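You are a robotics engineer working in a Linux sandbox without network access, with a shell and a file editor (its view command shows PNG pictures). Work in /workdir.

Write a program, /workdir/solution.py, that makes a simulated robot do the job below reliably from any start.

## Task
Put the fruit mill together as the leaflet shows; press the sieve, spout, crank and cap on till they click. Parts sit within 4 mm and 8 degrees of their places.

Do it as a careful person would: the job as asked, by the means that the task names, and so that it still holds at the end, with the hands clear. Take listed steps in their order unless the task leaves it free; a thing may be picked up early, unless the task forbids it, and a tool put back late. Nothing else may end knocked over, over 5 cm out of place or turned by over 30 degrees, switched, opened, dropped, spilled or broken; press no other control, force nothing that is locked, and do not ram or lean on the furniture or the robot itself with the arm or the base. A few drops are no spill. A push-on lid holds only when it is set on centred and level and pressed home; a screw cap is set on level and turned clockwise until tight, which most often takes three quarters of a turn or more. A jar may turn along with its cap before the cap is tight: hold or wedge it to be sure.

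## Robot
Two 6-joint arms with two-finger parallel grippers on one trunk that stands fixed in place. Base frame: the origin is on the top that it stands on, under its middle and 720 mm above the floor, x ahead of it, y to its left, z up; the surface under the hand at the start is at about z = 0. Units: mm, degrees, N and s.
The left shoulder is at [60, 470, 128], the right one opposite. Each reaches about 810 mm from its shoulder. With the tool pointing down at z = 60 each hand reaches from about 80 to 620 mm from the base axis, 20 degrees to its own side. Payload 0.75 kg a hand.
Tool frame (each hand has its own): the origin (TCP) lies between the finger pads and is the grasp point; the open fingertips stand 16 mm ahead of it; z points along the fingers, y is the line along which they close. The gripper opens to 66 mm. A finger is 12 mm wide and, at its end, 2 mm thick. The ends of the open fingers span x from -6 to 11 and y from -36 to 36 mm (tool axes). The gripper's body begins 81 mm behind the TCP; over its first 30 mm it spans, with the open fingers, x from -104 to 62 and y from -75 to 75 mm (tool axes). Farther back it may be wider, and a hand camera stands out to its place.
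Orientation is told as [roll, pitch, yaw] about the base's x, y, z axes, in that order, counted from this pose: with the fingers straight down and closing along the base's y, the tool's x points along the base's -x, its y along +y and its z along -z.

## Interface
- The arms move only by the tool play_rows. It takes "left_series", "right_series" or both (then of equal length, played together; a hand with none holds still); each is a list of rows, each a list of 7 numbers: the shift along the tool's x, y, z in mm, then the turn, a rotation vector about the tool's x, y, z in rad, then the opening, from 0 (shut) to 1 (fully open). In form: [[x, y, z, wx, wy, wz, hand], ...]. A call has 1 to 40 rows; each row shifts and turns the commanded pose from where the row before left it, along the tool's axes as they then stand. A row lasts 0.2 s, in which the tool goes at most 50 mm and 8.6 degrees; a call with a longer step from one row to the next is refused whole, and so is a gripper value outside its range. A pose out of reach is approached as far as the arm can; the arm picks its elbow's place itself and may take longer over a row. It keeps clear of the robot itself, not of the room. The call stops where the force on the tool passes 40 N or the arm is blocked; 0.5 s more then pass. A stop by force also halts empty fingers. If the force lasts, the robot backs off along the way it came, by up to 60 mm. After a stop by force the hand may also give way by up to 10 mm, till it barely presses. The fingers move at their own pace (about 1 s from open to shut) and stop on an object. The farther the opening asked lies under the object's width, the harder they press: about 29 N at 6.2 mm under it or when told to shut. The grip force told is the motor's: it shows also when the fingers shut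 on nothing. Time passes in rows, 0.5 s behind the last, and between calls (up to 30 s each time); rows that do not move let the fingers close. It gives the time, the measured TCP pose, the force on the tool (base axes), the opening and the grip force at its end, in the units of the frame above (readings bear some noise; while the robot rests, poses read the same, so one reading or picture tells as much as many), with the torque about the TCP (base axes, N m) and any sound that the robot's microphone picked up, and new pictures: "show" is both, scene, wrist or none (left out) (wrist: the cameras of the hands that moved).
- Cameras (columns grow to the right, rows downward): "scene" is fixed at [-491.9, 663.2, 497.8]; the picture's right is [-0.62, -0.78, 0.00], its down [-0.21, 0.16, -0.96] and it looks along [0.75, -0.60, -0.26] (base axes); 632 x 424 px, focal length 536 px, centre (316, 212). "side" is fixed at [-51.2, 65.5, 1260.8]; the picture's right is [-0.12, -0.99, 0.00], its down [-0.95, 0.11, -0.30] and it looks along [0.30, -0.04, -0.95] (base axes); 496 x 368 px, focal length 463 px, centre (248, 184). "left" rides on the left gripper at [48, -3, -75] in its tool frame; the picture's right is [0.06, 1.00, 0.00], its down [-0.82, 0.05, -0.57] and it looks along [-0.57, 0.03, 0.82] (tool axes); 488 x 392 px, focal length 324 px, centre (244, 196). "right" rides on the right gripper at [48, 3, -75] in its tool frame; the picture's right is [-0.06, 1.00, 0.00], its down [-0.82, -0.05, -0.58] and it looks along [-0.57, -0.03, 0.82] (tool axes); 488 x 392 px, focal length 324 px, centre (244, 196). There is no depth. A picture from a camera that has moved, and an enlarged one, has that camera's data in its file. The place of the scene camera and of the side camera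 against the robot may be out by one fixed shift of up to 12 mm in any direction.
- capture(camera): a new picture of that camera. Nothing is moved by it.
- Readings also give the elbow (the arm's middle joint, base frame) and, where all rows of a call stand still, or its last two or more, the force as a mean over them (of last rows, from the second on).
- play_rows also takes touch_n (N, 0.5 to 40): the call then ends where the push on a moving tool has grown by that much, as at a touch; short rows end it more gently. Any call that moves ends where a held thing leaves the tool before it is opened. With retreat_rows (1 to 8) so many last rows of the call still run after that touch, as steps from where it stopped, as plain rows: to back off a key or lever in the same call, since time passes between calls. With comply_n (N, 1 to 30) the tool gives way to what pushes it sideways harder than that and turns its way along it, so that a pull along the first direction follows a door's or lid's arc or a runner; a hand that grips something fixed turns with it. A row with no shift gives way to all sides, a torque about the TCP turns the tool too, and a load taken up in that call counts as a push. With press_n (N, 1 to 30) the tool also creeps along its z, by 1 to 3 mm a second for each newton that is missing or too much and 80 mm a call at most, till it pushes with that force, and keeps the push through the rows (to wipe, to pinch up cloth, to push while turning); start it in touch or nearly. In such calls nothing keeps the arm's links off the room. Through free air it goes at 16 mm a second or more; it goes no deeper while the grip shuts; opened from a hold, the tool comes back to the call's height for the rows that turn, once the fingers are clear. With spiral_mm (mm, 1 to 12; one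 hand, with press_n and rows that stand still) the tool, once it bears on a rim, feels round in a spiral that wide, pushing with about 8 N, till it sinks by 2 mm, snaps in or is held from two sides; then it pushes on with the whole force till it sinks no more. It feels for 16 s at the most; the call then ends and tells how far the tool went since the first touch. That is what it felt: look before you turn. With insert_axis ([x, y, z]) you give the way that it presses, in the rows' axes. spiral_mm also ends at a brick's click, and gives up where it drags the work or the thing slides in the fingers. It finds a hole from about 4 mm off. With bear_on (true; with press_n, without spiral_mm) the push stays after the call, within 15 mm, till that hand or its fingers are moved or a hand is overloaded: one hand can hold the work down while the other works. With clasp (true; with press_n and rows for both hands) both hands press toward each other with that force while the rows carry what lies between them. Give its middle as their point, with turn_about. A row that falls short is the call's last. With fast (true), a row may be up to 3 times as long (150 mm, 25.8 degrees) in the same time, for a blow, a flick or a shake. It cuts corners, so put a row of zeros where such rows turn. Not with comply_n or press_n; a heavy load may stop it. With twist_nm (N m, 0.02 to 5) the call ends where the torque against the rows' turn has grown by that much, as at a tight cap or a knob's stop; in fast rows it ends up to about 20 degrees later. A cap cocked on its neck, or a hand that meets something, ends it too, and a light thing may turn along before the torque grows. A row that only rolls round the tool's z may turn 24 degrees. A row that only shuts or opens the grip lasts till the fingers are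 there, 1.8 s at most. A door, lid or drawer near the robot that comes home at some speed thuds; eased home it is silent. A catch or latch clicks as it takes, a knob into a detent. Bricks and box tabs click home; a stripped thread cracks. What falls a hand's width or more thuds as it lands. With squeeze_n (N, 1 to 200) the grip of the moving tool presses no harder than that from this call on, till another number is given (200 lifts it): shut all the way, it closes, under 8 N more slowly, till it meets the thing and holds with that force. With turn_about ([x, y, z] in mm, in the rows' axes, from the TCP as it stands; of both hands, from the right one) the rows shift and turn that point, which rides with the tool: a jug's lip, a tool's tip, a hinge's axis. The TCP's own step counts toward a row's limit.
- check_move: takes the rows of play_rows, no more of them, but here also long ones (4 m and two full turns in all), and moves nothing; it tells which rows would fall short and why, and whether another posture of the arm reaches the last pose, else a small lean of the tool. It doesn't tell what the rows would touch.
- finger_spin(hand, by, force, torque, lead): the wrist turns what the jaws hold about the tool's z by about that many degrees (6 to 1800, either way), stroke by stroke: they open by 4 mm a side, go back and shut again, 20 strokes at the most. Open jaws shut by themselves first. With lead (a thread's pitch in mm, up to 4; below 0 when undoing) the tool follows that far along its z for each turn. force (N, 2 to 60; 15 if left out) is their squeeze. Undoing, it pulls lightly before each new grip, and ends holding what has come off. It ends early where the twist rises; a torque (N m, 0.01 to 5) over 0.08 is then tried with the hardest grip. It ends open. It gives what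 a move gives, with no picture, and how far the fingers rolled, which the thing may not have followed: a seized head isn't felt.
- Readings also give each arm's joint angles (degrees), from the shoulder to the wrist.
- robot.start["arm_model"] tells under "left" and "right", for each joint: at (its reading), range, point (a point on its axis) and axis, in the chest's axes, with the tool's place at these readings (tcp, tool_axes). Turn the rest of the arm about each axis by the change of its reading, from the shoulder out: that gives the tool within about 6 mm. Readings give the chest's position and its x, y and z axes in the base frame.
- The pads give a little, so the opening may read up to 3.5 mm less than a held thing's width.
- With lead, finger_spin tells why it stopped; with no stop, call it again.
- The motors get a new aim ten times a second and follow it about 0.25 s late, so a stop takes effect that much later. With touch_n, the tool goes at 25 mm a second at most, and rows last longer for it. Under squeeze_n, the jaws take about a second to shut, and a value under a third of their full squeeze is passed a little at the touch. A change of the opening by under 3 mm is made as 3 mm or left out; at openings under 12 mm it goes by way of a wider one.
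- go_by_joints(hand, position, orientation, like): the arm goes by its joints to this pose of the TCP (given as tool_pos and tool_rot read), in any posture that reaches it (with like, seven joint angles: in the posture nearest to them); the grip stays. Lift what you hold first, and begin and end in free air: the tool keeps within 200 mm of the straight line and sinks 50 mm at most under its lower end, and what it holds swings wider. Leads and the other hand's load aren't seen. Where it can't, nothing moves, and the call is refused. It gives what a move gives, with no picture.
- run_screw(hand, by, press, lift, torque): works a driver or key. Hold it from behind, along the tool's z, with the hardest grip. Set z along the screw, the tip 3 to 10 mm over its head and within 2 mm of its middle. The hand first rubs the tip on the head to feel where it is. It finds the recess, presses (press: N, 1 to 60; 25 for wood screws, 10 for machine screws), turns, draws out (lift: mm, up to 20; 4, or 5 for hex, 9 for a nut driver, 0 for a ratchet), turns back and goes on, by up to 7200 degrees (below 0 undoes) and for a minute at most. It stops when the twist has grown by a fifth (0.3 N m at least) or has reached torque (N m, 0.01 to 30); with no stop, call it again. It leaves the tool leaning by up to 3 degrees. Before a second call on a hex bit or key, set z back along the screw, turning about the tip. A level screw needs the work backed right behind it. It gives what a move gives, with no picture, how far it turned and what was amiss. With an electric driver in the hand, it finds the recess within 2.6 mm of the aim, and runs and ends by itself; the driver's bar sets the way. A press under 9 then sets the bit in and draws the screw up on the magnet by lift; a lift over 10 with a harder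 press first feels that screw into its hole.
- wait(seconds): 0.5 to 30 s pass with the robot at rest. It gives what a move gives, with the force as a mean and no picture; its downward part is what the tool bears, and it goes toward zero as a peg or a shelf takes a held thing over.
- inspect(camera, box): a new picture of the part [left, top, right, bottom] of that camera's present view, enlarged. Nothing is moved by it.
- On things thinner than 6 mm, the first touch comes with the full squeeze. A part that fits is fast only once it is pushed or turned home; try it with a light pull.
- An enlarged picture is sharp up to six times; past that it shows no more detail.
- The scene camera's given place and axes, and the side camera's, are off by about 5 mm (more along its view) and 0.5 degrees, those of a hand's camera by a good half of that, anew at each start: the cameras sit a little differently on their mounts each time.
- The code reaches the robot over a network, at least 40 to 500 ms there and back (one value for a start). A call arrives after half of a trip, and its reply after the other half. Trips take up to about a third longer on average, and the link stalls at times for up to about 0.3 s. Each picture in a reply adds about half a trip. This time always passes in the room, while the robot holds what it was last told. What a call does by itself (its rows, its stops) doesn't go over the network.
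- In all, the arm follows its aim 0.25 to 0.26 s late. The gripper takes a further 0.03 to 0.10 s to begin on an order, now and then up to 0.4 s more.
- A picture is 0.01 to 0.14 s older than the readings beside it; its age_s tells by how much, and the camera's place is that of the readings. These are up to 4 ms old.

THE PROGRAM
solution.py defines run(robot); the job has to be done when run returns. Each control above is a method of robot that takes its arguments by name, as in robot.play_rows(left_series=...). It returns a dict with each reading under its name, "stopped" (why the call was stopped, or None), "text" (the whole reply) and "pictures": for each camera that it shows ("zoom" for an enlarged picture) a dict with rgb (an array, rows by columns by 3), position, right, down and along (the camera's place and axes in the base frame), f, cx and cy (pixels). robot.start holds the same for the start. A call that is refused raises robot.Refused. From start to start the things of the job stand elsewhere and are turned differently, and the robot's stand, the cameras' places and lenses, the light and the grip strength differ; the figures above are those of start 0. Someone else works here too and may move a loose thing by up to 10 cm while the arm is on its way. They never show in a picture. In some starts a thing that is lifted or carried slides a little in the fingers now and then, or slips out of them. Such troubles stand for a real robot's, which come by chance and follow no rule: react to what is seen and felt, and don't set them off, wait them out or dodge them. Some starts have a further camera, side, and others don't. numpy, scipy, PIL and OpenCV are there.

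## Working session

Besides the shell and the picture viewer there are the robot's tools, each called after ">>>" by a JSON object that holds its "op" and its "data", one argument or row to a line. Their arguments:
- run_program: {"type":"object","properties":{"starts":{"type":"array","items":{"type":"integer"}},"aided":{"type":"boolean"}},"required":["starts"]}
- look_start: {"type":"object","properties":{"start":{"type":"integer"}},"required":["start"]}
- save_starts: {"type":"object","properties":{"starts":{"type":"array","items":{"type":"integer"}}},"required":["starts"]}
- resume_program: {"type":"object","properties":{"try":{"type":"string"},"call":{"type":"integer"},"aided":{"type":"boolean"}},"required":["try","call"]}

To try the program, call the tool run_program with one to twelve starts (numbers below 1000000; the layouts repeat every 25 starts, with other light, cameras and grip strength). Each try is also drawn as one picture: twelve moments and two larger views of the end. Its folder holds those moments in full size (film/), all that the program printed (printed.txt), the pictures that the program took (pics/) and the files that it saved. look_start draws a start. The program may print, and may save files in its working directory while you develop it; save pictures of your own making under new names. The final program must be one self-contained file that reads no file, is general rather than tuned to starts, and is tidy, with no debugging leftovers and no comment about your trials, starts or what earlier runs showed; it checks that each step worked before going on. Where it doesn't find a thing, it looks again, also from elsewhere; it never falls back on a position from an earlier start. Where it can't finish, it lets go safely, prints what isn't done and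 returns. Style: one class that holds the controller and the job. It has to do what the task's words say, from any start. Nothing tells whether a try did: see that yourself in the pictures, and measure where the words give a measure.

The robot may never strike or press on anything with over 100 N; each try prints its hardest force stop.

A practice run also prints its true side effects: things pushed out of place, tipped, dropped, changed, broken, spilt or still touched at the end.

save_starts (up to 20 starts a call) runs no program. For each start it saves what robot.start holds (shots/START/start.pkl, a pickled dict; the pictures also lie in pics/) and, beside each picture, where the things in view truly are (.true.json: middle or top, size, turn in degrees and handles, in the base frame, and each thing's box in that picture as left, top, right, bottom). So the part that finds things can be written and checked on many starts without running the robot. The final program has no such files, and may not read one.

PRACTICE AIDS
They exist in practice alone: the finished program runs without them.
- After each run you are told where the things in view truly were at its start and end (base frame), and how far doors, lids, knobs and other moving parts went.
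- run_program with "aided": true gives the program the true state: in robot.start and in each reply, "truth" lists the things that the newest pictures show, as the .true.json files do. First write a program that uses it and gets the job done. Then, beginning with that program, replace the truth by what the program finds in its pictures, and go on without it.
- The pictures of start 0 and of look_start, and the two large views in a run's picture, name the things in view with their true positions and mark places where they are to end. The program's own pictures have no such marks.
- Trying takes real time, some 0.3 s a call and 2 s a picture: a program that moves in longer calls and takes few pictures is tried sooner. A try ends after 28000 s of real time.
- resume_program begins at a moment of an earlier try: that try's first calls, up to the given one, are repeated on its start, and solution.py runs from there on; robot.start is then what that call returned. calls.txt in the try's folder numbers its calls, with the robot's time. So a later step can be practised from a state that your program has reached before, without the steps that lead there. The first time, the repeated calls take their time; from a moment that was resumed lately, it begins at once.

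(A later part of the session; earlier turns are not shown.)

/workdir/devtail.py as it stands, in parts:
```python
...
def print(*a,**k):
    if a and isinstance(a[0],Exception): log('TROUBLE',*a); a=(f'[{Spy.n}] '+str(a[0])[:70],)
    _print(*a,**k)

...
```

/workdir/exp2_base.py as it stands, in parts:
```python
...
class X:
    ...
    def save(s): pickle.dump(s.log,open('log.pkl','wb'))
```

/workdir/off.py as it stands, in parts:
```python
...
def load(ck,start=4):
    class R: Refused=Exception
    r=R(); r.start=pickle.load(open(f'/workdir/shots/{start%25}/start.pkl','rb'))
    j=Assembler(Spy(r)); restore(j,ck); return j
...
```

```bash
cd /workdir; sed -n 1,260p src/g_job.py
```

```text
    def look_at(self, point, distance, count):
        """Views of a point from different sides, by whichever arm gets there more easily."""
        arms = [arm for arm in self.arms.values() if arm.load is None]
        options = [(vantages(arm, point, distance, self.bodies())[:count], arm) for arm in arms]
        postures, arm = max(options, key=lambda option: len(option[0]))
        self.open_hand(arm)
        views = []
        for q in postures:
            self.travel(arm, q)
            views.append(view := self.look(arm))
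            found = match([view], self.mill, self.mill.T, stiffness(5, 1), self.screens('mill'), 12)
            if found.score > 0.25 and found.points > 150:
                view.T = self.mill.T @ inverse(found.T) @ view.T
        return views

    def open_hand(self, arm):
        if arm.opening < 1:
            self.set_grip(arm, WIDEST)

    def find_again(self, part):
        """Looks for a part that has gone: first round where it last was, then everywhere."""
        table, views, last = floor_grid((-40, 760), (-720, 300), 6), [], part.last
        part.last = None
        if last is not None:
            views = self.look_at(last * (1, 1, 0.5), 330, 3)
            if self.locate(views, part, around(table, last, 170)):
                return
        for arm in self.arms.values():
            self.open_hand(arm)
            views += self.look_round(arm, LOOKOUTS[arm.side])
            if self.locate(views, part, table):
                return
        raise Trouble(f'the {part.name} is nowhere to be seen')

    def expected(self, views, part):
        """The fits of a part where it may well be: in its cradle, or on the way to its seat."""
        berth, others = self.berth(part), self.screens(part.name)
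        poses = [shifted(T, -d * berth.way) for T in rolled(berth.T, range(-75, 76, 25) if part.keyed else [0])
                 for d in (np.arange(0, part.run, 7) if part.cradle is not None else [0])] * (part is self.due())
        for T in poses + ([] if part.cradle is None else [self.rack.T @ part.cradle]):
            near = best_views(views, part, T, 3, others)
            if near and np.mean([tinted(view, part, T, others) for view in near]) > 0.2:
                found = match(near, part, T, stiffness(4, 5), others, 6)
                found.colour = np.mean([tinted(view, part, found.T, others) for view in near])
                yield found

    def locate(self, views, part, places):
        """Finds a part in the views; what is doubtful is looked at from nearer by."""
        if part.cradle is not None:
            yaws = [about(EZ, yaw) @ self.rack.T[:3, :3] for yaw in range(-32, 33, 8)]
            rack = self.search(views, self.rack, [yaws], around(floor_grid((0, 700), (-400, 400), 8), self.rack.T[:3, 3], 130), 2)
            if rack and rack.score > 0.25 and rack.points > 300 and norm(rack.T[:3, 3] - self.rack.T[:3, 3]) > 10:
                self.move_rack(rack.T)
        for enough in (0.33, 0.24):
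            fits = [f for f in [*self.expected(views, part), self.find(views, part, places)] if f and f.score > 0.14]
            found = max(fits, key=lambda f: f.score * min(f.points, 150) * min(f.colour, 0.4), default=None)
            if found is None:
                return False
            if found.score > enough and found.colour > 0.2:
                part.T = found.T
                return True
            if enough > 0.3:
                middle = apply(found.T, part.middle)
                views, places = self.look_at(middle, 240, 3), around(places, middle, 60)
        return False

    # ------------------------------------------------------------ planning
    def berth(self, part):
        """A part's place on the mill, the way in which it goes on and the offset at which that way begins."""
        T = self.mill.T @ part.place
        way = part.sense * T[:3, 2]
        return Bag(T=T, way=way, final=True, entry=part.aside * self.mill.T[:3, 0] - part.run * way,
                   landmark=apply(self.mill.T, vec(10, 0, 70)))

    def obstacles(self, part, left_out=()):
        """What the hand must keep clear of, and what the part itself must keep clear of on its seat."""
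        return (self.bodies(part.name, *left_out),
                self.bodies(part.name, 'mill', *left_out, *(p.name for p in self.parts if p.done)))

    def plan(self, part, grasps, left_out=(), lift=LIFT):
        """The best arm, grasp and tool poses to take the part and bring it to its place, or None."""
        berth, (bodies, loose) = self.berth(part), self.obstacles(part, left_out)
        best = Bag(cost=np.inf)
        for grasp in sorted(grasps, key=lambda g: g.cost):
            for arm in self.arms.values():
                cost = grasp.cost + (arm.side == 'left')
                if cost < best.cost:
                    taking, G = best_pick(arm, part, part.T, grasp, bodies, lift)
                    if cost + taking < best.cost:
                        putting, S = best_put(arm, part, grasp, berth, bodies, loose, lift > 0)
                        if cost + taking + putting < best.cost:
                            best = Bag(cost=cost + taking + putting, part=part, arm=arm, grasp=grasp,
                                       pick=inverse(part.T) @ G, put=S, berth=berth)
        return best if np.isfinite(best.cost) else None

    def stations(self, part, clear):
        """Poses in which the part could be set down, the roomiest and handiest first. Clear: away from the mill."""
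        spots = floor_grid((130, 600), (-600, 140), 20)
        inside = footing(self.rack, spots)
        spots[inside > 0, 2] = BOARD
        lane = block((-150, 290), (-95, 95), (0, 200))
        bodies = self.bodies(part.name, 'rack') + [(self.rack.shell[1:], self.rack.T)] + [([lane], self.mill.T)] * clear
        room = np.min([gaps(np.c_[spots + z * EZ, np.zeros(len(spots))], bodies, 99, False) for z in (3, 35)] + [abs(inside)], 0)
        worth = np.minimum(room - part.radius, 35) - np.linalg.norm(spots - vec(330, -200, 0), axis=1) / 12
        for spot in spots[peaks(np.where(room > part.radius + 5, worth, -np.inf), spots, 40, 30)]:
            for turns in resting_turns(part):
                for R in turns[::2]:
                    yield pose(spot - EZ * (part.corners @ R[2]).min() - vec(1, 1, 0) * (R @ part.middle), R)

    def stopover(self, part, holder=None, clear=False, limit=np.inf):
        """A plan to set the part down where it can be taken well, or None."""
        berth, (bodies, loose) = self.berth(part), self.obstacles(part)

        def best_few(grasps, rate):
            rated = [(rate(arm, grasp)[0] + grasp.cost, arm, grasp) for arm in self.arms.values() for grasp in grasps]
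            rated = sorted((option for option in rated if option[0] < limit), key=lambda option: option[0])
            return [option for k, option in enumerate(rated)
                    if not any(o[1] is option[1] and angle(o[2].T[:3, 2], option[2].T[:3, 2]) < 15
                               and o[2].T[:3, 1] @ option[2].T[:3, 1] > 0 for o in rated[:k])][:8]

        def cheapest(options, T):
            rated = [(cost + taking, S, arm, grasp) for cost, arm, grasp in options
                     for taking, S in [best_pick(arm, part, T, grasp, bodies)]]
            return min(rated, key=lambda option: option[0])

        first = [(0, holder, holder.grasp)] if holder else best_few(
            part.grasps + part.rescues, lambda arm, grasp: best_pick(arm, part, part.T, grasp, bodies))
        second = best_few(part.grasps, lambda arm, grasp: best_put(arm, part, grasp, berth, bodies, loose))
        best = None
        for k, T in enumerate(self.stations(part, clear) if first and second else ()):
            if best and limit < 6 + first[0][0] / 3 + second[0][0] + k / 30:
                break
            setting, S, arm, grasp = cheapest(first, T)
            cost = 3 + setting / 3
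            if cost + second[0][0] < limit and (cost := cost + cheapest(second, T)[0]) < limit:
                pick = None if holder else inverse(part.T) @ best_pick(arm, part, part.T, grasp, bodies)[1]
                limit, best = cost, Bag(cost=cost, part=part, arm=arm, grasp=grasp, pick=pick, put=S,
                                        berth=Bag(T=T, way=-EZ, final=False, entry=LIFT * EZ))
        return best

    def next_move(self, part):
        """The plan for the part; failing that, one that clears its way or lays it down better."""
        plan = self.plan(part, part.grasps)
        loose = [p for p in self.parts if p is not part and p.T is not None and not p.done and not self.racked(p)]
        if plan is None and loose and self.plan(part, part.grasps, [p.name for p in loose]):
            for other in loose:
                if not plan and not self.plan(part, part.grasps, [p.name for p in loose if p is not other]):
                    plan = self.stopover(other, clear=True)
        elif plan and plan.cost > 16 and not part.relaid:
            plan = self.stopover(part, limit=plan.cost - 2) or plan
        plan = plan or self.stopover(part)
        if plan is None:
            self.lose(part, part.T, 'cannot be taken where it lies')
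        plan.part.relaid |= not plan.berth.final
        return plan

    def revise(self, arm):
        """The plan for the held part, made anew if that has slid in the fingers."""
        plan, part = arm.plan, arm.load
        slide = nudge_between(arm.grasp.T, inverse(arm.grip), apply(arm.grasp.T, arm.grasp.contact))
        if part.round or part.name == 'auger':
            slide = nudge_between(plan.put, self.tool_for(plan), apply(plan.put, FINGERTIP))
        if norm(slide[:3]) > 4 or norm(slide[3:]) > 0.12:
            arm.grasp = Bag(**{**vars(arm.grasp), 'T': inverse(arm.grip)})
            cost, S = best_put(arm, part, arm.grasp, self.berth(part), *self.obstacles(part))
            if plan.berth.final and np.isfinite(cost):
                arm.plan = Bag(**{**vars(plan), 'grasp': arm.grasp, 'put': S})
            else:
                arm.plan = self.stopover(part, arm, clear=part is not self.due()) or plan
        return arm.plan

    # ------------------------------------------------------------ taking a part
    def racked(self, part):
        if part.cradle is None or part.T is None:
            return False
        step = nudge_between(self.rack.T @ part.cradle, part.T, part.T[:3, 3])
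        return norm(step[:3]) < 8 and angle(part.T[:3, 2], self.rack.T[:3, 0]) < 6

    def move_rack(self, T):
        for part in self.parts:
            if self.racked(part):
                part.T = T @ inverse(self.rack.T) @ part.T
        self.rack.T = T

    def sight_rack(self, views, reach, pivot):
        """Corrects the place of the rack together with the parts in it."""
        racked = [part for part in self.parts if self.racked(part)]
        solids = self.rack.solids + [placed(s, inverse(self.rack.T) @ part.T) for part in racked for s in part.solids]
        found = match(views, Bag(solids=solids), self.rack.T, stiffness((12, 12, 3), (0.4, 0.4, 1.5)),
                      self.screens('rack', *(part.name for part in racked)), reach, pivot=pivot)
        if found.score > 0.18:
            self.move_rack(found.T)
        return found.score > 0.18

    def lose(self, part, T, why):
        part.T, part.last = None, apply(T, part.middle)
        raise Trouble(f'the {part.name} {why}')

    def shows(self, view, part, found):
        return found.score > 0.15 and tinted(view, part, found.T, self.screens(part.name)) > 0.15

    def observe(self, view, part, reach):
        """Corrects the place of a resting part by one view."""
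        tries = [(part.T, stiffness((8, 8, 1.5), (1, 1, 1 if abs(part.T[2, 2]) > 0.95 else 6)), reach)]
        if part.T[2, 3] > 90:
            tries = [(part.T, stiffness((2, 2, 0.2 if part.T[2, 2] > 0.95 else 6), (3, 3, 10), part.T[:3, :3]), reach)]
        if self.racked(part) and self.sight_rack([view], reach, part.T[:3, 3]):
            tries.insert(0, (part.T, stiffness((1, 1, 3), (1.5, 1.5, 5), part.T[:3, :3]), min(reach, 8)))
        for T, prior, reach in tries:
            found = match([view], part, T, prior, self.screens(part.name), reach)
            if self.shows(view, part, found):
                part.T = found.T
                return
        self.lose(part, part.T, 'is not where it was seen')

    def take(self, plan):
        arm, part, grasp = plan.arm, plan.part, plan.grasp
        self.set_grip(arm, opened(grasp, 9))
        self.travel(arm, readings_for(arm, backed(part.T @ plan.pick, HOVER)))
        arm.refuge, rack = tool_pose(arm), self.rack.T
        for reach, distance, tolerance in ((42 if part.T[2, 3] < 90 else 20, 24, 1.5), (8, 0, 0.8)):
            self.observe(self.look(arm), part, reach)
            G = part.T @ plan.pick
            if self.approach(arm, backed(G, distance), G[:3, 2], tolerance, 8) > 2.5 * tolerance:
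                if self.approach(arm, backed(G, distance), G[:3, 2], 2.5 * tolerance, 4) > 2.5 * tolerance + 1:
                    arm.adrift = True
                    raise Trouble(f'the {arm.side} hand does not get to the {part.name}')
        start = tool_pose(arm)
        self.set_grip(arm, 0, squeeze_n=4 if grasp.soft else 200)
        arm.load, arm.grip, arm.grasp, arm.plan = part, inverse(plan.pick), grasp, plan
        arm.grip[[0, 2], 3] = (inverse(start) @ part.T)[[0, 2], 3]
        part.T = None
        if norm(self.rack.T[:3, 3] - rack[:3, 3]) < 15:
            self.move_rack(rack)
        if not self.check_load(arm, self.look(arm), 12) and abs(arm.gap - grasp.width + 1) > 2.5:
            self.leave(arm, 'was not taken properly')

    def leave(self, arm, why):
        """Opens the fingers on a part that rests on something."""
        part, arm.load = arm.load, None
        self.set_grip(arm, opened(arm.grasp, 6), squeeze_n=200)
        self.lose(part, tool_pose(arm) @ arm.grip, why)

    def check_load(self, arm, view, reach=0):
        """Makes sure that something is in the fingers; tells whether the view shows how the part lies there."""
        tool, part, grasp = tool_pose(arm, view.q), arm.load, arm.grasp
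        felt = arm.gap > max(0.6, 0.3 * grasp.width)
        if felt and grasp.soft and arm.gap < grasp.width - 5:
            return True
        if felt or grasp.width < 5:
            pivot, prior = apply(tool, grasp.contact), stiffness((3, 0.6, 3), (2, 8, 2), tool[:3, :3])
            fits = []
            for turn in (0, 0, 12, -12, 25, -25, 40, -40, 60, -60)[:1 if grasp.soft else None]:
                T = nudge(np.r_[0, 0, 0, np.radians(turn) * tool[:3, 1]], pivot) @ tool @ arm.grip
                found = match([view], part, T, prior, self.screens(), 24 if fits else reach, pivot=pivot)
                fits.append((self.shows(view, part, found) * (found.score - 0.09 * bool(fits)), found.T))
                if fits[0][0] > 0.22:
                    break
            score, T = max(fits, key=lambda fit: fit[0])
```

```bash
cd /workdir; sed -n 261,520p src/g_job.py; cat src/z_run.py; cat off.py ed.py lg.sh ev.sh sm.py x13.py
```

```text
            if score > 0.15:
                arm.grip = inverse(tool) @ T
                return True
        if not felt:
            arm.load = None
            self.lose(part, tool @ arm.grip, 'is not in the fingers')
        return False

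    def fetch(self, part):
        plan = self.next_move(part)
        self.take(plan)
        arm, low = plan.arm, tool_pose(plan.arm)
        refuge, arm.refuge = arm.refuge, None
        self.line(arm, shifted(low, LIFT * EZ))
        if not self.check_load(arm, self.look(arm), 12) and not plan.grasp.soft:
            self.line(arm, low)
            arm.refuge = refuge
            self.leave(arm, 'does not lie well in the fingers')

    # ------------------------------------------------------------ putting a part on
    def sight_seat(self, arm, part, view, reach):
        """The shift from where the part's seat is thought to be to where this view has it."""
        held = [] if arm.load is None else [(part.shell, tool_pose(arm, view.q) @ arm.grip)]
        mouth = apply(self.mill.T @ part.place, part.lead - part.sense * part.gates[0] * EZ)
        found = match([view], self.mill, self.mill.T, stiffness(2.5, 0.4), self.screens('mill') + held, reach, pivot=mouth)
        shift = found.pivot - mouth if found.score > 0.15 else np.zeros(3)
        base = self.things[part.base]
        if base is not self.mill and held:
            T = shifted(base.T, shift)
            found = match([view], base, T, stiffness(0.7, 0.7), self.screens(base.name) + held, pivot=mouth + shift)
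            if found.score > 0.15:
                step = apply(found.T @ inverse(self.mill.T @ base.place), mouth) - mouth - shift
                shift = shift + step - found.T[:3, 2] * (step @ found.T[:3, 2])
        return shift

    def tool_for(self, plan, shift=0):
        """The tool's pose, near to the planned one, that lays the held part on its seat."""
        seat, R = plan.put @ inverse(plan.grasp.T), (plan.put @ plan.arm.grip)[:3, :3]
        R = seat[:3, :3] if plan.part.keyed else swing(R[:, 2], seat[:3, 2]) @ R
        return pose(plan.berth.T[:3, 3] + shift, R) @ inverse(plan.arm.grip)

    def aim(self, plan, reach):
        """Looks at the held part and its seat; gives the tool's pose for the seated part."""
        view = self.look(plan.arm)
        self.check_load(plan.arm, view, reach)
        return self.tool_for(plan, self.sight_seat(plan.arm, plan.part, view, reach))

    def astray(self, plan, S):
        """The shift that would bring the held part's leading end to its seat."""
        lead = apply(plan.arm.grip, plan.part.lead)
        return apply(S, lead) - apply(tool_pose(plan.arm), lead)

    def to_go(self, plan, S):
        return self.astray(plan, S) @ plan.berth.way

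    def engage(self, plan, S, gate):
        """Tries the held part on, a little differently each time, till it passes a narrow place so far from its seat."""
        arm, way = plan.arm, plan.berth.way
        across, depth = unit(np.cross(way, EX + 0.3 * EZ)), min(6.5, gate)
        for k in range(24):
            aside = about(way, 137.5 * k) @ across * 0.5 * np.sqrt(k)
            self.approach(arm, shifted(S, aside - (gate + 3.5) * way), way, 0.8, 4)
            self.follow(arm, self.straight(arm, shifted(S, aside - (gate - depth) * way), 2), firm=False)
            S = self.aim(plan, 6)
            if self.to_go(plan, S) < gate - depth + 3:
                return shifted(S, way * self.to_go(plan, S) - self.astray(plan, S))
        raise Trouble(f'the {plan.part.name} does not go on')

    def insert(self, plan, S):
        """Brings the held part through the narrow places that are still ahead and slides it home."""
        arm, way, part = plan.arm, plan.berth.way, plan.part
        for gate in part.gates:
            if self.to_go(plan, S) > gate - 3:
                S = self.engage(plan, S, gate)
        self.sounds.clear()
        end = shifted(S, way * (-2.5 if part.clicks and not part.clicked else 0 if part.clicks else part.beyond - plan.grasp.short))
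        path = self.straight(arm, end, 2)
        self.follow(arm, path[-5::-3][::-1] + path[-4:], firm=False, touch_n=min(20 + 1.2 * drag(arm, S, way), 38))
        if part.clicks and not part.clicked:
            self.click(plan, S)

    def click(self, plan, S):
        """Presses till the part clicks. The auger passes a push from behind on to the sieve, so that is kept small."""
        part = plan.part
        most = 12.5 if plan.grasp.short else (16 if part.sense > 0 else 24) + 4 * min(part.presses, 2)
        part.presses += not plan.grasp.short
        if plan.arm.sure and not self.sounds:
            self.press(plan.arm, S, plan.berth.way, np.arange(0, most, 0.8 if part.sense > 0 else 2))
        part.clicked = 'snap' in self.sounds
        for name in ('sieve', 'crank')[:self.sounds.count('pop')]:
            self.things[name].clicked = self.things[name].done = False

    def let_go(self, arm):
        """Opens the fingers, draws back and looks at how the part has come to rest."""
        part, T, final = arm.load, tool_pose(arm), arm.plan.berth.final
        part.T, arm.load, arm.refuge = T @ arm.grip, None, backed(T, HOVER)
        self.set_grip(arm, opened(arm.grasp, 3.5), squeeze_n=200)
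        self.withdraw(arm)
        self.set_grip(arm, WIDEST)
        view = self.look(arm)
        shift = self.sight_seat(arm, part, view, 8) if final else 0
        if final and part.keyed:
            part.T = pose(part.T[:3, 3], arm.plan.berth.T[:3, :3])
        self.observe(view, part, 10)
        part.T = shifted(part.T, -shift)

    def withdraw(self, arm):
        refuge, arm.refuge = arm.refuge, None
        if refuge is not None:
            self.line(arm, refuge)

    def put(self, plan):
        """Carries the held part to its berth and leaves it there."""
        arm, berth, gates = plan.arm, plan.berth, plan.part.gates
        self.travel(arm, readings_for(arm, shifted(self.tool_for(plan), berth.entry)))
        if berth.final:
            S = self.aim(plan, 12)
            arm.refuge = tool_pose(arm)
            self.approach(arm, shifted(S, -berth.way * (gates[0] + 9)), berth.way, 1.5)
            self.insert(plan, self.aim(plan, 4))
        else:
            self.check_load(arm, self.look(arm), 12)
            self.approach(arm, shifted(self.tool_for(plan), 8 * EZ), -EZ, 1.0)
            self.follow(arm, self.straight(arm, shifted(self.tool_for(plan), -2 * EZ), 2), firm=False)
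        self.let_go(arm)

    def push_home(self, part):
        """Takes hold of a part that is already on its way in, and brings it home."""
        part.pushes += 1
        plan = self.plan(part, part.holds, lift=0)
        if plan is None:
            raise Trouble(f'there is no way to push the {part.name} home')
        self.take(plan)
        self.insert(plan, self.aim(plan, 0))
        self.let_go(plan.arm)

    # ------------------------------------------------------------ the job
    def misfit(self, part):
        """How far a part is short of its place, how far beside it and by what angle it is turned from it."""
        berth = self.berth(part)
        step = apply(berth.T, part.middle * EZ) - apply(part.T, part.middle * EZ)
        short = step @ berth.way
        turn = max(angle(part.T[:3, k], berth.T[:3, k]) for k in ((0, 2) if part.keyed else (2,)))
        return short, norm(step - short * berth.way), turn

    def threaded(self, part):
        short, beside, _ = self.misfit(part)
        return part.place[2, 3] > 90 and -6 < short < part.run and beside < 9 and angle(part.T[:3, 2], self.berth(part).T[:3, 2]) < 20

    def sits(self, part):
        short, beside, turn = self.misfit(part)
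        if part.clicks:
            return part.clicked and self.threaded(part) and turn < 8
        return -4 < short < (3 if part.pushes < 2 else part.leeway) and beside < 3.5 and turn < 7

    def recover(self):
        """After a mishap: learns what the hands still hold and brings them into the clear."""
        for arm in self.arms.values():
            arm.shunned.append(arm.q)
            if arm.load is not None:
                try:
                    self.check_load(arm, self.look(arm), 20)
                except Trouble as trouble:
                    print(trouble)
            if arm.load is None and arm.opening == 0:
                self.set_grip(arm, opened(arm.grasp, 6), squeeze_n=200)
            self.withdraw(arm)

    def due(self):
        return next((part for part in self.parts if not part.done), None)

    def advance(self, part):
        """Does the next step that brings the part toward its place, from whatever state things are in."""
        holder = next((arm for arm in self.arms.values() if arm.load is not None), None)
        missing = [p for p in self.parts if p.T is None and (p is part or p.last is not None)]
        if holder is not None:
            self.put(self.revise(holder))
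        elif missing:
            self.find_again(missing[0])
        elif self.sits(part):
            part.T, part.done = self.berth(part).T, True
            for arm in self.arms.values():
                arm.shunned.clear()
        elif self.threaded(part):
            self.push_home(part)
        else:
            self.fetch(part)

    def review(self):
        """Looks the finished mill over; a part that is out of place counts as not done."""
        views = self.look_at(apply(self.mill.T, vec(60, 0, 90)), 300, 4)
        for part in self.parts:
            found = match(views, part, part.T, stiffness(3, 4), self.screens(part.name), 8)
            if found.points > 80 and found.score > 0.3:
                part.T = found.T
                part.done = self.sits(part)

    def assemble(self):
        self.survey()
        reviewed, troubled = False, False
        while self.due() or not reviewed:
            part = self.due()
            try:
                if troubled:
                    troubled = False
                    self.recover()
                if part is None:
                    reviewed = True
                    self.review()
                elif part.setbacks < SETBACKS and part.steps < 40:
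                    part.steps += 1
                    self.advance(part)
                else:
                    return
            except (Trouble, self.robot.Refused) as trouble:
                print(trouble)
                troubled = True
                if part is not None:
                    part.setbacks += 1

    def finish(self):
        """Sets down what is still held, takes the hands away and tells what is not done."""
        for arm in self.arms.values():
            try:
                self.withdraw(arm)
                if arm.load is not None:
                    arm.plan = self.stopover(arm.load, arm, clear=True)
                    if arm.plan:
                        self.put(arm.plan)
                self.travel(arm, self.lookout(arm, HOME))
            except (Trouble, self.robot.Refused) as trouble:
                print(trouble)
        undone = [part.name for part in self.parts if not part.done]
        print('Not done: ' + ', '.join(undone) if undone else 'The mill is put together.')

    def run(self):
        try:
            self.assemble()
        except (Trouble, self.robot.Refused) as trouble:
            print(trouble)
        self.finish()


def run(robot):
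    Assembler(robot).run()
from replay import *
os.chdir('/tmp'); exec(open('/workdir/solution.py').read())
def load(ck,start=4):
    class R: Refused=Exception
    r=R(); r.start=pickle.load(open(f'/workdir/shots/{start%25}/start.pkl','rb'))
    j=Assembler(Spy(r)); restore(j,ck); return j
J=judge
def dbg(arm,st):
    c=np.array([np.where(ease(arm,readings_for(arm,T))>1,clearance(arm,readings_for(arm,T),b,bo)-l,-99) for T,b,bo,l in st]); k=c.min(0).argmax()
    q=readings_for(arm,st[c[:,k].argmin()][0][k]); B=arm_balls(arm.shoulder,q+arm.error[:6],st[c[:,k].argmin()][1]); w=gaps(B,st[c[:,k].argmin()][2]).argmin()
    print('    ',arm.side,c[:,k].round(1),B[w].round(1),w,np.degrees(q).round()); return J(arm,st)
def why(j,part,grasps,arms=('right',),lift=LIFT):
    global judge
    judge=dbg; bodies,loose=j.obstacles(part)
    for g in grasps:
        print('  grasp',round(g.cost,1),g.T[:3,2].round(2),16-g.contact[2])
        for a in arms:
            best_pick(j.arms[a],part,part.T,g,bodies,lift); best_put(j.arms[a],part,g,j.berth(part),bodies,loose,lift>0)
    judge=J
def sub(path,old,new,cnt=1):
    s=open(path).read(); assert old in s,(path,old[:60]); open(path,'w').write(s.replace(old,new,cnt))
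def span(path,a,b,new):
    s=open(path).read(); i=s.index(a); j=s.index(b,i) if b else len(s); open(path,'w').write(s[:i]+new+s[j:])
A,B,V,C,D,E,F,G=('/workdir/src/'+n+'.py' for n in ('a_geom','b_vision','b_vision2','c_things','d_arm','e_plans','f_job','g_job'))
T='/workdir/devtail.py'
#!/bin/bash
# lg.sh RUN(e.g. 037_start100 or 036) [grep -v pattern] [from] [to] [width]
cat runs/$1*/log.txt | sed 's/array//g; s/-0\. / 0. /g; s/  */ /g; s/\[ /[/g; s/ \]/]/g; s/\. / /g; s/\.\]/]/g' | grep -v "${2:-XXXX}" | awk -v a=${3:-0} -v b=${4:-99999} '{n=substr($1,2,length($1)-2)+0; if (substr($1,1,1)!="[" || (n>=a && n<=b)) print}' | cut -c1-${5:-200}
#!/bin/bash
# ev.sh RUN from to [width]
./lg.sh $1 "\] match\|tint\|approach\|to go\|grip\|checkpoint\|engaged\|after at\|PUT\|seated\|SURVEY" ${2:-0} ${3:-99999} 400 | sed 's/ pick z.* STATION/ STATION/; s/ pick z.*//; s/REPLY //; s/stopped in row [0-9]* //; s/(the readings.*//' | cut -c1-${4:-110}
import sys,glob
from PIL import Image,ImageDraw
# sm.py RUN cols width [crop l,t,r,b fractions] patterns...
run=glob.glob(f'/workdir/runs/{sys.argv[1]}_*' if '_' not in sys.argv[1] else f'/workdir/runs/{sys.argv[1]}')[0]; cols=int(sys.argv[2]); w=int(sys.argv[3]); a=sys.argv[4:]; c=(0,0,1,1)
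if ',' in a[0]: c=eval(a[0]); a=a[1:]
fs=[f for p in a for f in sorted(glob.glob(run+'/'+p))]; ims=[]
for f in fs:
    i=Image.open(f).convert('RGB')
    if '/o_' in f or '/pics/' in f and ('left' in f or 'right' in f): i=i.rotate(180)
    i=i.crop((c[0]*i.width,c[1]*i.height,c[2]*i.width,c[3]*i.height)); i=i.resize((w,round(w*i.height/i.width)),Image.LANCZOS); ImageDraw.Draw(i).text((2,2),f.split('/')[-1][:-4],fill=(0,255,0)); ims.append(i)
h=max(i.height for i in ims); W=Image.new('RGB',(w*min(cols,len(ims)),h*((len(ims)+cols-1)//cols)))
for k,i in enumerate(ims): W.paste(i,(k%cols*w,k//cols*h))
W.save('/workdir/pics/m.png'); print(W.size)
def tr(job,tag):
    job.robot.capture(camera='scene'); t=Spy.truth
    log(tag,' '.join(f"{n[-5:]} {t[n]['centre'][0]:.0f}/{t[n]['centre'][1]:.0f}/{t[n]['centre'][2]:.0f}" for n in ('auger','cone sieve','crank','crank cap') if n in t))
def main(job):
    global DRAW
    restore(job,'/workdir/runs/035_start4/ck_crank.pkl'); DRAW=True
    for p in job.parts[:8]: p.T=job.berth(p).T; p.clicked=p.clicks; p.done=True
    job.run()
```

```bash
cd /workdir; ls runs | tail -8; ./lg.sh 039_start106 XXXX 150 200 170; python3 sm.py 039_start106 4 400 'o_015[6-9]_seal*' 'o_016*_seal*' 'o_017*_seal*'
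```

```text
038_start100
038_start101
038_start102
038_start103
039_start100
039_start103
039_start105
039_start106
[150] grip 36.0 -> 35.4 0.0
[152] grip 66.0 -> 65.7 0.0
[153] match mill 0.34 592 [2.2 -1.6 0.3] [-0.1 -0.2 -0.3]
[153] match auger 0.25 117 [0.5 0.9 0.4] [-0.6 -0.4 -0.8]
[153] tint auger 1.0
[153] SITS auger True [0.1 0.9 1.3] False
[153] checkpoint auger
[153] seal: right cost 9.3 g1.2 w55.6 d4.0 pick z[0.1 0.6 -0.8] x[0.2 -0.8 -0.6] put z[0 0.6 -0.8] x[0 -0.8 -0.6]
[154] grip 66.0 -> 65.7 0.0
[156] match loaded 0.33 451 [0.3 0.5 0.8] [0.1 0.2 0.3]
[156] match seal 0.4 208 [-0.1 0.4 0.2] [-0.1 0 0]
[156] tint seal 0.91
[157] approach 0.2/-1.1
[158] match loaded 0.35 370 [0 0 -0.3] [-0.1 -0.1 0]
[158] match seal 0.36 207 [0 -0.1 0.2] [0.2 0 0.2]
[158] tint seal 0.85
[159] approach 0.8/0.1
[160] grip 0 -> 28.5 3.2
[163] PUT seal final
[166] match mill 0.27 288 [2.7 -2.4 0.4] [-0.1 0 -0.3]
[166] to go 99.7
[168] approach 1.7/0.5 1.1/0.2
[169] match seal 0.08 176 [0.1 -0.1 -0.1] [-3.1 0 0]
[169] match mill 0.24 308 [2.8 -1.8 0.2] [0 -0.2 -0.2]
[169] to go 25.9
[170] approach 0.4/-0.0
[172] match seal 0.14 159 [0.1 0.4 1.8] [1.8 0 0]
[172] match mill 0.25 285 [3.1 -1.5 -0.2] [-0.1 -0.2 -0.3]
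[172] to go 12.5
[172] engaged 17.1 at [12.5 0 0] rot [0.1 -0.2 0.5] aim [-0.7 0.3 0.9] F [11 -9 0] gap 54.0
[173] seated at [2.6 -0.4 -2.5] rot [0.2 -0.5 1] aim [-3.2 3.7 1] F [18 -12 5] gap 54.0
[174] grip 62.6 -> 63.3 1.4
[176] grip 66.0 -> 66.0 0.0
[177] match mill 0.25 454 [2.6 -1.3 -0.3] [-0.2 -0.2 -0.2]
[177] match seal 0.24 102 [0.3 8.4 1.8] [-0.9 -0.1 -0.3]
[177] tint seal 0.05
[177] TROUBLE the seal is not where it was seen
[177] checkpoint trouble177
[177] FIND AGAIN seal [309.8 -168.09 102.65]
[179] match mill 0.35 700 [-1.1 -0.8 0.3] [0 -0.5 -0.1]
[181] match mill 0.32 698 [0.5 -0.6 -0.4] [0.1 0 0.1]
[183] match mill 0.35 700 [1.2 -0.5 0.6] [0 -0.1 -0.2]
[183] match rack 0.35 683 [11.1 1.2 -0.8] [0.1 0.1 0.7]
[183] match rack 0.12 774 [2.9 2.6 -1.1] [-1.1 0.7 1.3]
[183] tint seal 0.0
[183] tint seal 0.0
[183] tint seal 0.0
[183] tint seal 0.01
[183] tint seal 0.0
[183] tint seal 0.01
[183] tint seal 0.25
[183] tint seal 0.0
[183] tint seal 0.18
[183] tint seal 0.66
[183] tint seal 0.71
[183] tint seal 0.84
[183] match seal 0.4 434 [1.2 1.5 -9.4] [3.9 0 0.4]
[183] tint seal 0.98
[183] tint seal 0.97
[183] tint seal 0.95
[183] tint seal 0.54
[183] tint seal 0.03
[183] tint seal 0.01
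[183] tint seal 0.16
[183] tint seal 0.0
[183] tint seal 0.0
[183] tint seal 0.01
[183] tint seal 0.0
[183] tint seal 0.0
[183] tint seal 0.0
[183] tint seal 0.0
[183] tint seal 0.0
[183] tint seal 0.0
[183] tint seal 0.0
[183] tint seal 0.0
[183] tint seal 0.0
[183] tint seal 0.0
[183] tint seal 0.0
[183] tint seal 0.0
[183] tint seal 0.0
[183] tint seal 0.0
[183] tint seal 0.0
[183] tint seal 0.0
[183] tint seal 0.0
[183] tint seal 0.01
[183] tint seal 0.0
[183] tint seal 0.0
[183] tint seal 0.01
[183] tint seal 0.04
[183] tint seal 0.0
[183] tint seal 0.0
[183] tint seal 0.0
[183] tint seal 0.09
[183] tint seal 0.04
[183] match seal 0.15 240 [-2.3 -3.6 -2.7] [0 0 0.2]
[183] match seal 0.08 138 [2.8 -13.5 -0.6] [0 0 -0]
[183] match seal 0.09 275 [-0.7 -14.9 2.3] [0.2 -0.3 0]
[183] match seal 0.13 210 [-1.7 -1.2 -2] [-0.1 0 0]
[183] match seal 0.13 94 [1.1 -8.6 0.1] [0 -0.1 -0.1]
[183] match seal 0.09 165 [2.1 -15.2 -2.8] [0 0.3 0]
[183] FOUND seal [308 -184 95] [0 -1 -0.07]
[183] SITS seal False [20.2 9.6 3.9] False
[183] seal: right cost 5.6 g2.5 w55.6 d4.0 pick z[0 0.2 -1] x[0 -1 -0.2] put z[0 0.2 -1] x[0 -1 -0.2]
[184] grip 66.0 -> 66.0 0.1
[186] match seal 0.44 179 [1.8 -1.7 -0.2] [0.4 0 -0.2]
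[186] tint seal 0.97
[187] approach 1.0/-0.2
[188] match seal 0.44 173 [0.3 -0.2 0.1] [0.1 0 -0.2]
[188] tint seal 0.97
[191] approach 1.0/-0.7 0.4/0.9 0.4/0.1
[192] grip 0 -> 54.0 3.9
[193] match seal 0.31 161 [0 -0.8 0.3] [-0.1 0 -0.4]
[193] tint seal 0.98
[194] REPLY stopped in row 9 (right hand): the held thing left the tool; the commanded pose is now the measured one stopped in row 9 (right hand): the held thing left the
[194] TROUBLE the right arm was stopped: stopped in row 9 (right hand): the held thing left the tool; the commanded pose is now the measured one
[194] checkpoint trouble194
[195] PUT seal final
[195] RESTATE [-0.4 -0.8 0.6 0.2 -0.3 -0.5] True
[196] restated [-0.2 -0.4 0.1 0.2 0 -0.3]
[198] TROUBLE the seal is not in the fingers
[198] checkpoint trouble198
[199] grip 66.0 -> 66.0 0.1
[199] FIND AGAIN seal [303.4 -271.89 99.77]
(1600, 642)
```

View /workdir/pics/m.png

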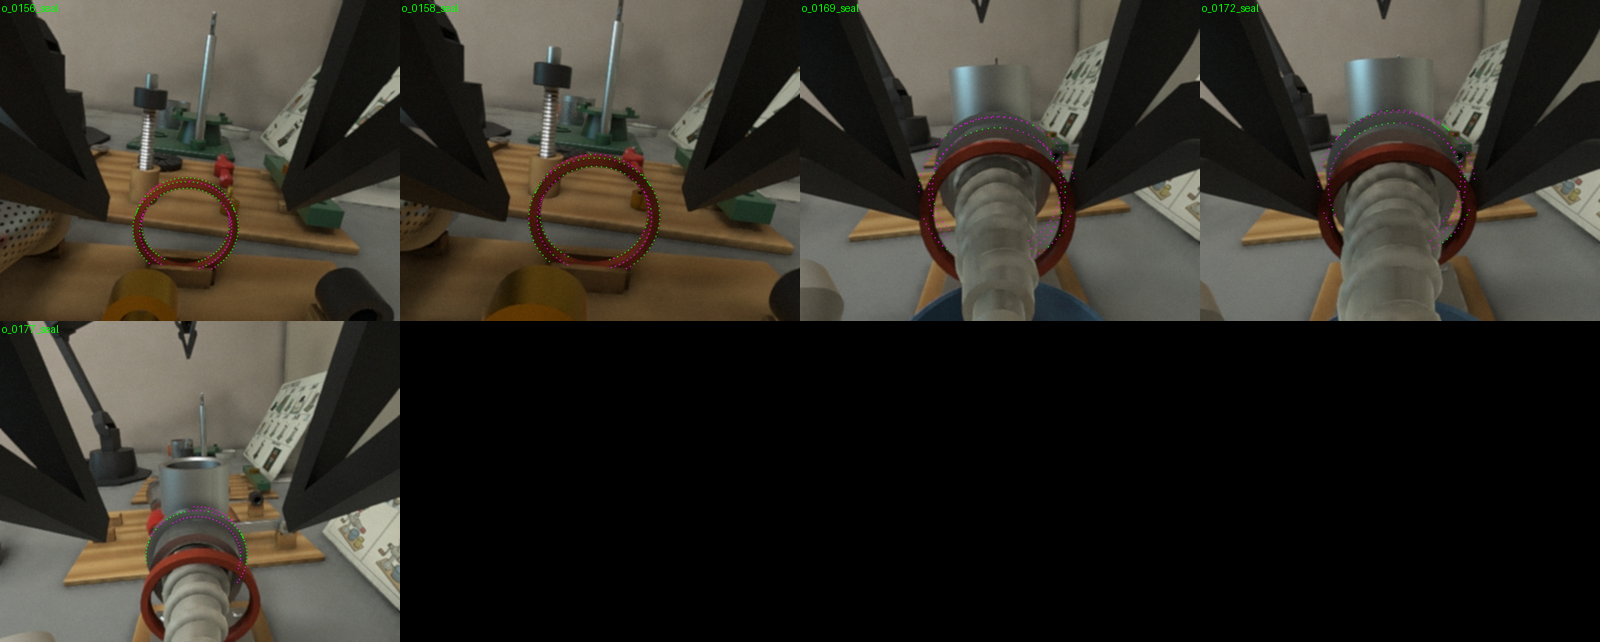

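```bash
cd /workdir; for r in 039_start100 039_start105 039_start103 038_start101 038_start102; do echo == $r; ./lg.sh $r 'tint\|match mill\|approach\|match loaded' 0 999 150 | awk '/seal: /{p=1} /checkpoint seal|TROUBLE/{if(p){print; exit}} p' | head -20; done; ls runs/039_start106/pics | sed -n 1,5p
```

```text
== 039_start100
[138] seal: right cost 5.8 g0.0 w55.6 d4.0 pick z[-0.1 0.5 -0.9] x[0.1 -0.9 -0.5] put z[0 0.5 -0.9] x[0 -0.9 -0.5]
[139] grip 66.0 -> 65.5 0.0
[141] match seal 0.47 203 [0 0 -0.1] [0 0 0]
[146] match seal 0.44 206 [0.1 -0.3 0.2] [0.2 0 0]
[153] grip 0 -> 26.8 4.5
[156] PUT seal final
[158] to go 104.1
[160] match seal 0.39 184 [-0.2 -1.2 -0.8] [0.9 0 -0.1]
[160] to go 26.6
[164] match seal 0.37 154 [0 -0.1 0] [0.1 0 0.2]
[164] to go 10.9
[164] engaged 17.1 at [10.9 0 0] rot [0.3 0.1 0.7] aim [-2 5.3 7] F [4 -6 -1] gap 53.9
[165] seated at [1.9 -1.2 0.2] rot [-0.1 -0.6 -0.4] aim [-4.5 4.5 7.9] F [11 -10 0] gap 53.7
[166] grip 62.6 -> 62.7 0.1
[168] grip 66.0 -> 65.7 0.0
[169] match seal 0.51 140 [1 0.4 -1.6] [1.3 2.5 0.2]
[169] SITS seal True [1.8 1.3 0.8] False
[169] checkpoint seal
== 039_start105
[118] seal: right cost 5.8 g1.2 w55.6 d4.0 pick z[-0.1 0.3 -0.9] x[0.2 -0.9 -0.3] put z[0 0.3 -0.9] x[0 -0.9 -0.3]
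[119] grip 66.0 -> 66.0 0.0
[121] match seal 0.58 205 [0 0 0] [-0.2 -0.1 -0.2]
[124] match seal 0.57 206 [0 -0.1 0.1] [0.2 0.1 0.1]
[129] grip 0 -> 27.4 3.4
[132] PUT seal final
[134] to go 103.4
[136] match seal 0.46 180 [0.1 -1.5 -0.2] [3 0 0.1]
[136] to go 29.0
[139] match seal 0.49 147 [-0.1 0.1 0.1] [0 0 0.2]
[139] to go 10.4
[139] engaged 17.1 at [10.4 0 0] rot [0 0.1 0.7] aim [-2.6 4.1 6] F [4 -6 -1] gap 53.6
[140] seated at [3.1 -1.3 -0.7] rot [-0.2 -0.2 -0.2] aim [-5.7 4.2 5.7] F [9 -9 0] gap 53.6
[141] grip 62.6 -> 62.8 0.1
[143] grip 66.0 -> 65.8 0.1
[144] match seal 0.52 138 [1.5 0.3 -0.1] [1.1 0 0.1]
[144] SITS seal False [3 0.5 0.9] False
[144] seal: right cost 5.4 g2.5 w55.6 d4.0 pick z[0 0.2 -1] x[0 -1 -0.2] put z[0 0.2 -1] x[0 -1 -0.2]
[145] grip 66.0 -> 65.8 0.0
[147] match seal 0.54 138 [0.9 -0.4 -0.6] [-0.4 0.1 -0.1]
== 039_start103
[134] seal: right cost 6.9 g0.0 w55.6 d4.0 pick z[0.1 0.5 -0.9] x[0.1 -0.9 -0.5] put z[0 0.5 -0.9] x[0 -0.9 -0.5]
[135] grip 66.0 -> 65.7 0.0
[137] match seal 0.47 208 [0 -0.1 0.2] [0.1 0 0]
[141] match seal 0.46 207 [0 0 0.1] [0.3 0 -0.1]
[148] grip 0 -> 27.0 3.7
[151] PUT seal final
[153] to go 101.9
[156] match seal 0.11 182 [-0.4 -0.6 -1.7] [-1.1 -0.1 0.5]
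[156] to go 25.8
[162] match seal 0.16 155 [-0.4 1.8 -1] [-2.4 -0.1 0.5]
[162] to go 11.9
[162] engaged 17.1 at [11.9 0 0] rot [0 -2.9 1] aim [-5.6 1.7 -3.4] F [8 -9 0] gap 53.9
[163] seated at [5.5 0.5 -2.6] rot [0.3 2 -0.5] aim [-5.7 -1.7 -6.5] F [6 0 8] gap 53.9
[164] grip 62.6 -> 62.9 0.1
[166] grip 66.0 -> 66.0 0.0
[167] match seal 0.19 82 [-0.3 8.9 1.4] [-0.8 0.2 0.1]
[167] SITS seal False [-5.5 2.6 1.2] False
[167] seal: right cost 9.1 g2.5 w55.6 d4.0 pick z[0 0.2 -1] x[0 -1 -0.2] put z[0 0.2 -1] x[0 -1 -0.2]
[168] grip 66.0 -> 66.0 0.0
[170] match seal 0.31 46 [-0.8 1 0.1] [1.6 0 0.2]
== 038_start101
[176] seal: right cost 8.8 g1.2 w55.6 d4.0 pick z[0 0.6 -0.8] x[0 -0.8 -0.6] put z[0 0.6 -0.8] x[0 -0.8 -0.6]
[177] grip 66.0 -> 66.0 0.1
[179] match seal 0.47 207 [-0.2 -0.1 0.6] [0.3 0 -0.3]
[183] match seal 0.44 208 [0 0 0.1] [0 0 -0]
[187] grip 0 -> 28.4 2.4
[190] PUT seal final
[192] to go 100.9
[195] match seal 0.45 185 [0.1 -1.7 -1.7] [1.1 0 -0.1]
[195] to go 27.6
[198] match seal 0.59 152 [0 -0.1 0] [0.2 0 0.1]
[198] to go 9.6
[198] engaged 17.1 at [9.6 0 0] rot [0.2 0.3 0.4] aim [-1.6 5.5 -2.8] F [3 -5 1] gap 53.9
[199] seated at [3 0.2 -0.3] rot [-0.1 -0.5 -0.1] aim [-6.6 3.8 -3] F [13 -13 3] gap 53.7
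[200] grip 62.6 -> 62.7 0.0
[202] grip 66.0 -> 65.7 0.1
[203] match seal 0.57 148 [-0.4 0.9 -0.4] [0.9 -0.2 -0.5]
[203] SITS seal True [2.8 0.8 0.8] False
[203] checkpoint seal
== 038_start102
[132] seal: right cost 5.8 g0.0 w55.6 d4.0 pick z[-0.1 0.5 -0.9] x[0.2 -0.8 -0.5] put z[0 0.5 -0.9] x[0 -0.9 -0.5]
[133] grip 66.0 -> 66.0 0.1
[135] match seal 0.55 203 [-0.1 0.6 -0.3] [-0.6 -0.1 0.1]
[139] match seal 0.55 201 [0 0 0.1] [0.3 0.1 0]
[141] grip 0 -> 27.2 4.0
[144] PUT seal final
[146] to go 100.9
[149] match seal 0.4 183 [-0.1 -2.3 -1.3] [-0.6 0 0.3]
[149] to go 27.9
[152] match seal 0.46 137 [0 -0.2 0.2] [0.7 0 -0.1]
[152] to go 8.4
[152] engaged 17.1 at [8.4 0 0] rot [0.3 0.8 0.2] aim [1.5 -0.1 -2.8] F [4 -5 0] gap 54.0
[153] seated at [4 0.5 -1.2] rot [0.4 -1 0.8] aim [-3.8 2.5 -1.1] F [11 -12 3] gap 54.0
[154] grip 62.6 -> 63.0 0.0
[156] grip 66.0 -> 66.0 0.0
[157] match seal 0.52 130 [-0.3 2.1 -0.2] [1.2 -4 -0.1]
[157] SITS seal True [1.8 1.2 1] False
[157] checkpoint seal
000_left.json
000_left.png
000_right.json
000_right.png
000_scene.json
```

```bash
cd /workdir; ls runs/039_start106/pics | grep -E '^(16[0-9]|15[89])' | grep png; python3 - <<'E'
from PIL import Image,ImageDraw
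import glob,pickle
rows=[('039_start106',160,170),('039_start103',148,157),('039_start105',129,137),('038_start101',187,196)]
W=Image.new('RGB',(4*380,4*305))
for r,(run,a,b) in enumerate(rows):
    rec=pickle.load(open(f'/workdir/runs/{run}/rec.pkl','rb'))
    caps=[x[0] for x in rec if x[1]=='capture']
    fs=sorted(f for f in glob.glob(f'/workdir/runs/{run}/pics/*.png') if not f.split('/')[-1].startswith('000'))
    print(len(caps),len(fs),fs[:2])
    k=0
    for n,f in zip(caps,fs):
        if a<=n<=b and k<4:
            i=Image.open(f).convert('RGB').rotate(180).resize((380,305)); ImageDraw.Draw(i).text((2,2),f'{run} {n}',fill=(0,255,0)); W.paste(i,(k*380,r*305)); k+=1
W.save('/workdir/pics/m.png')
E
```

```text
158_right.png
160_right.png
163_right.png
165_right.png
168_right.png
75 75 ['/workdir/runs/039_start106/pics/005_right.png', '/workdir/runs/039_start106/pics/008_right.png']
77 77 ['/workdir/runs/039_start103/pics/005_right.png', '/workdir/runs/039_start103/pics/007_right.png']
131 131 ['/workdir/runs/039_start105/pics/005_right.png', '/workdir/runs/039_start105/pics/007_right.png']
326 326 ['/workdir/runs/038_start101/pics/005_right.png', '/workdir/runs/038_start101/pics/007_right.png']
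```

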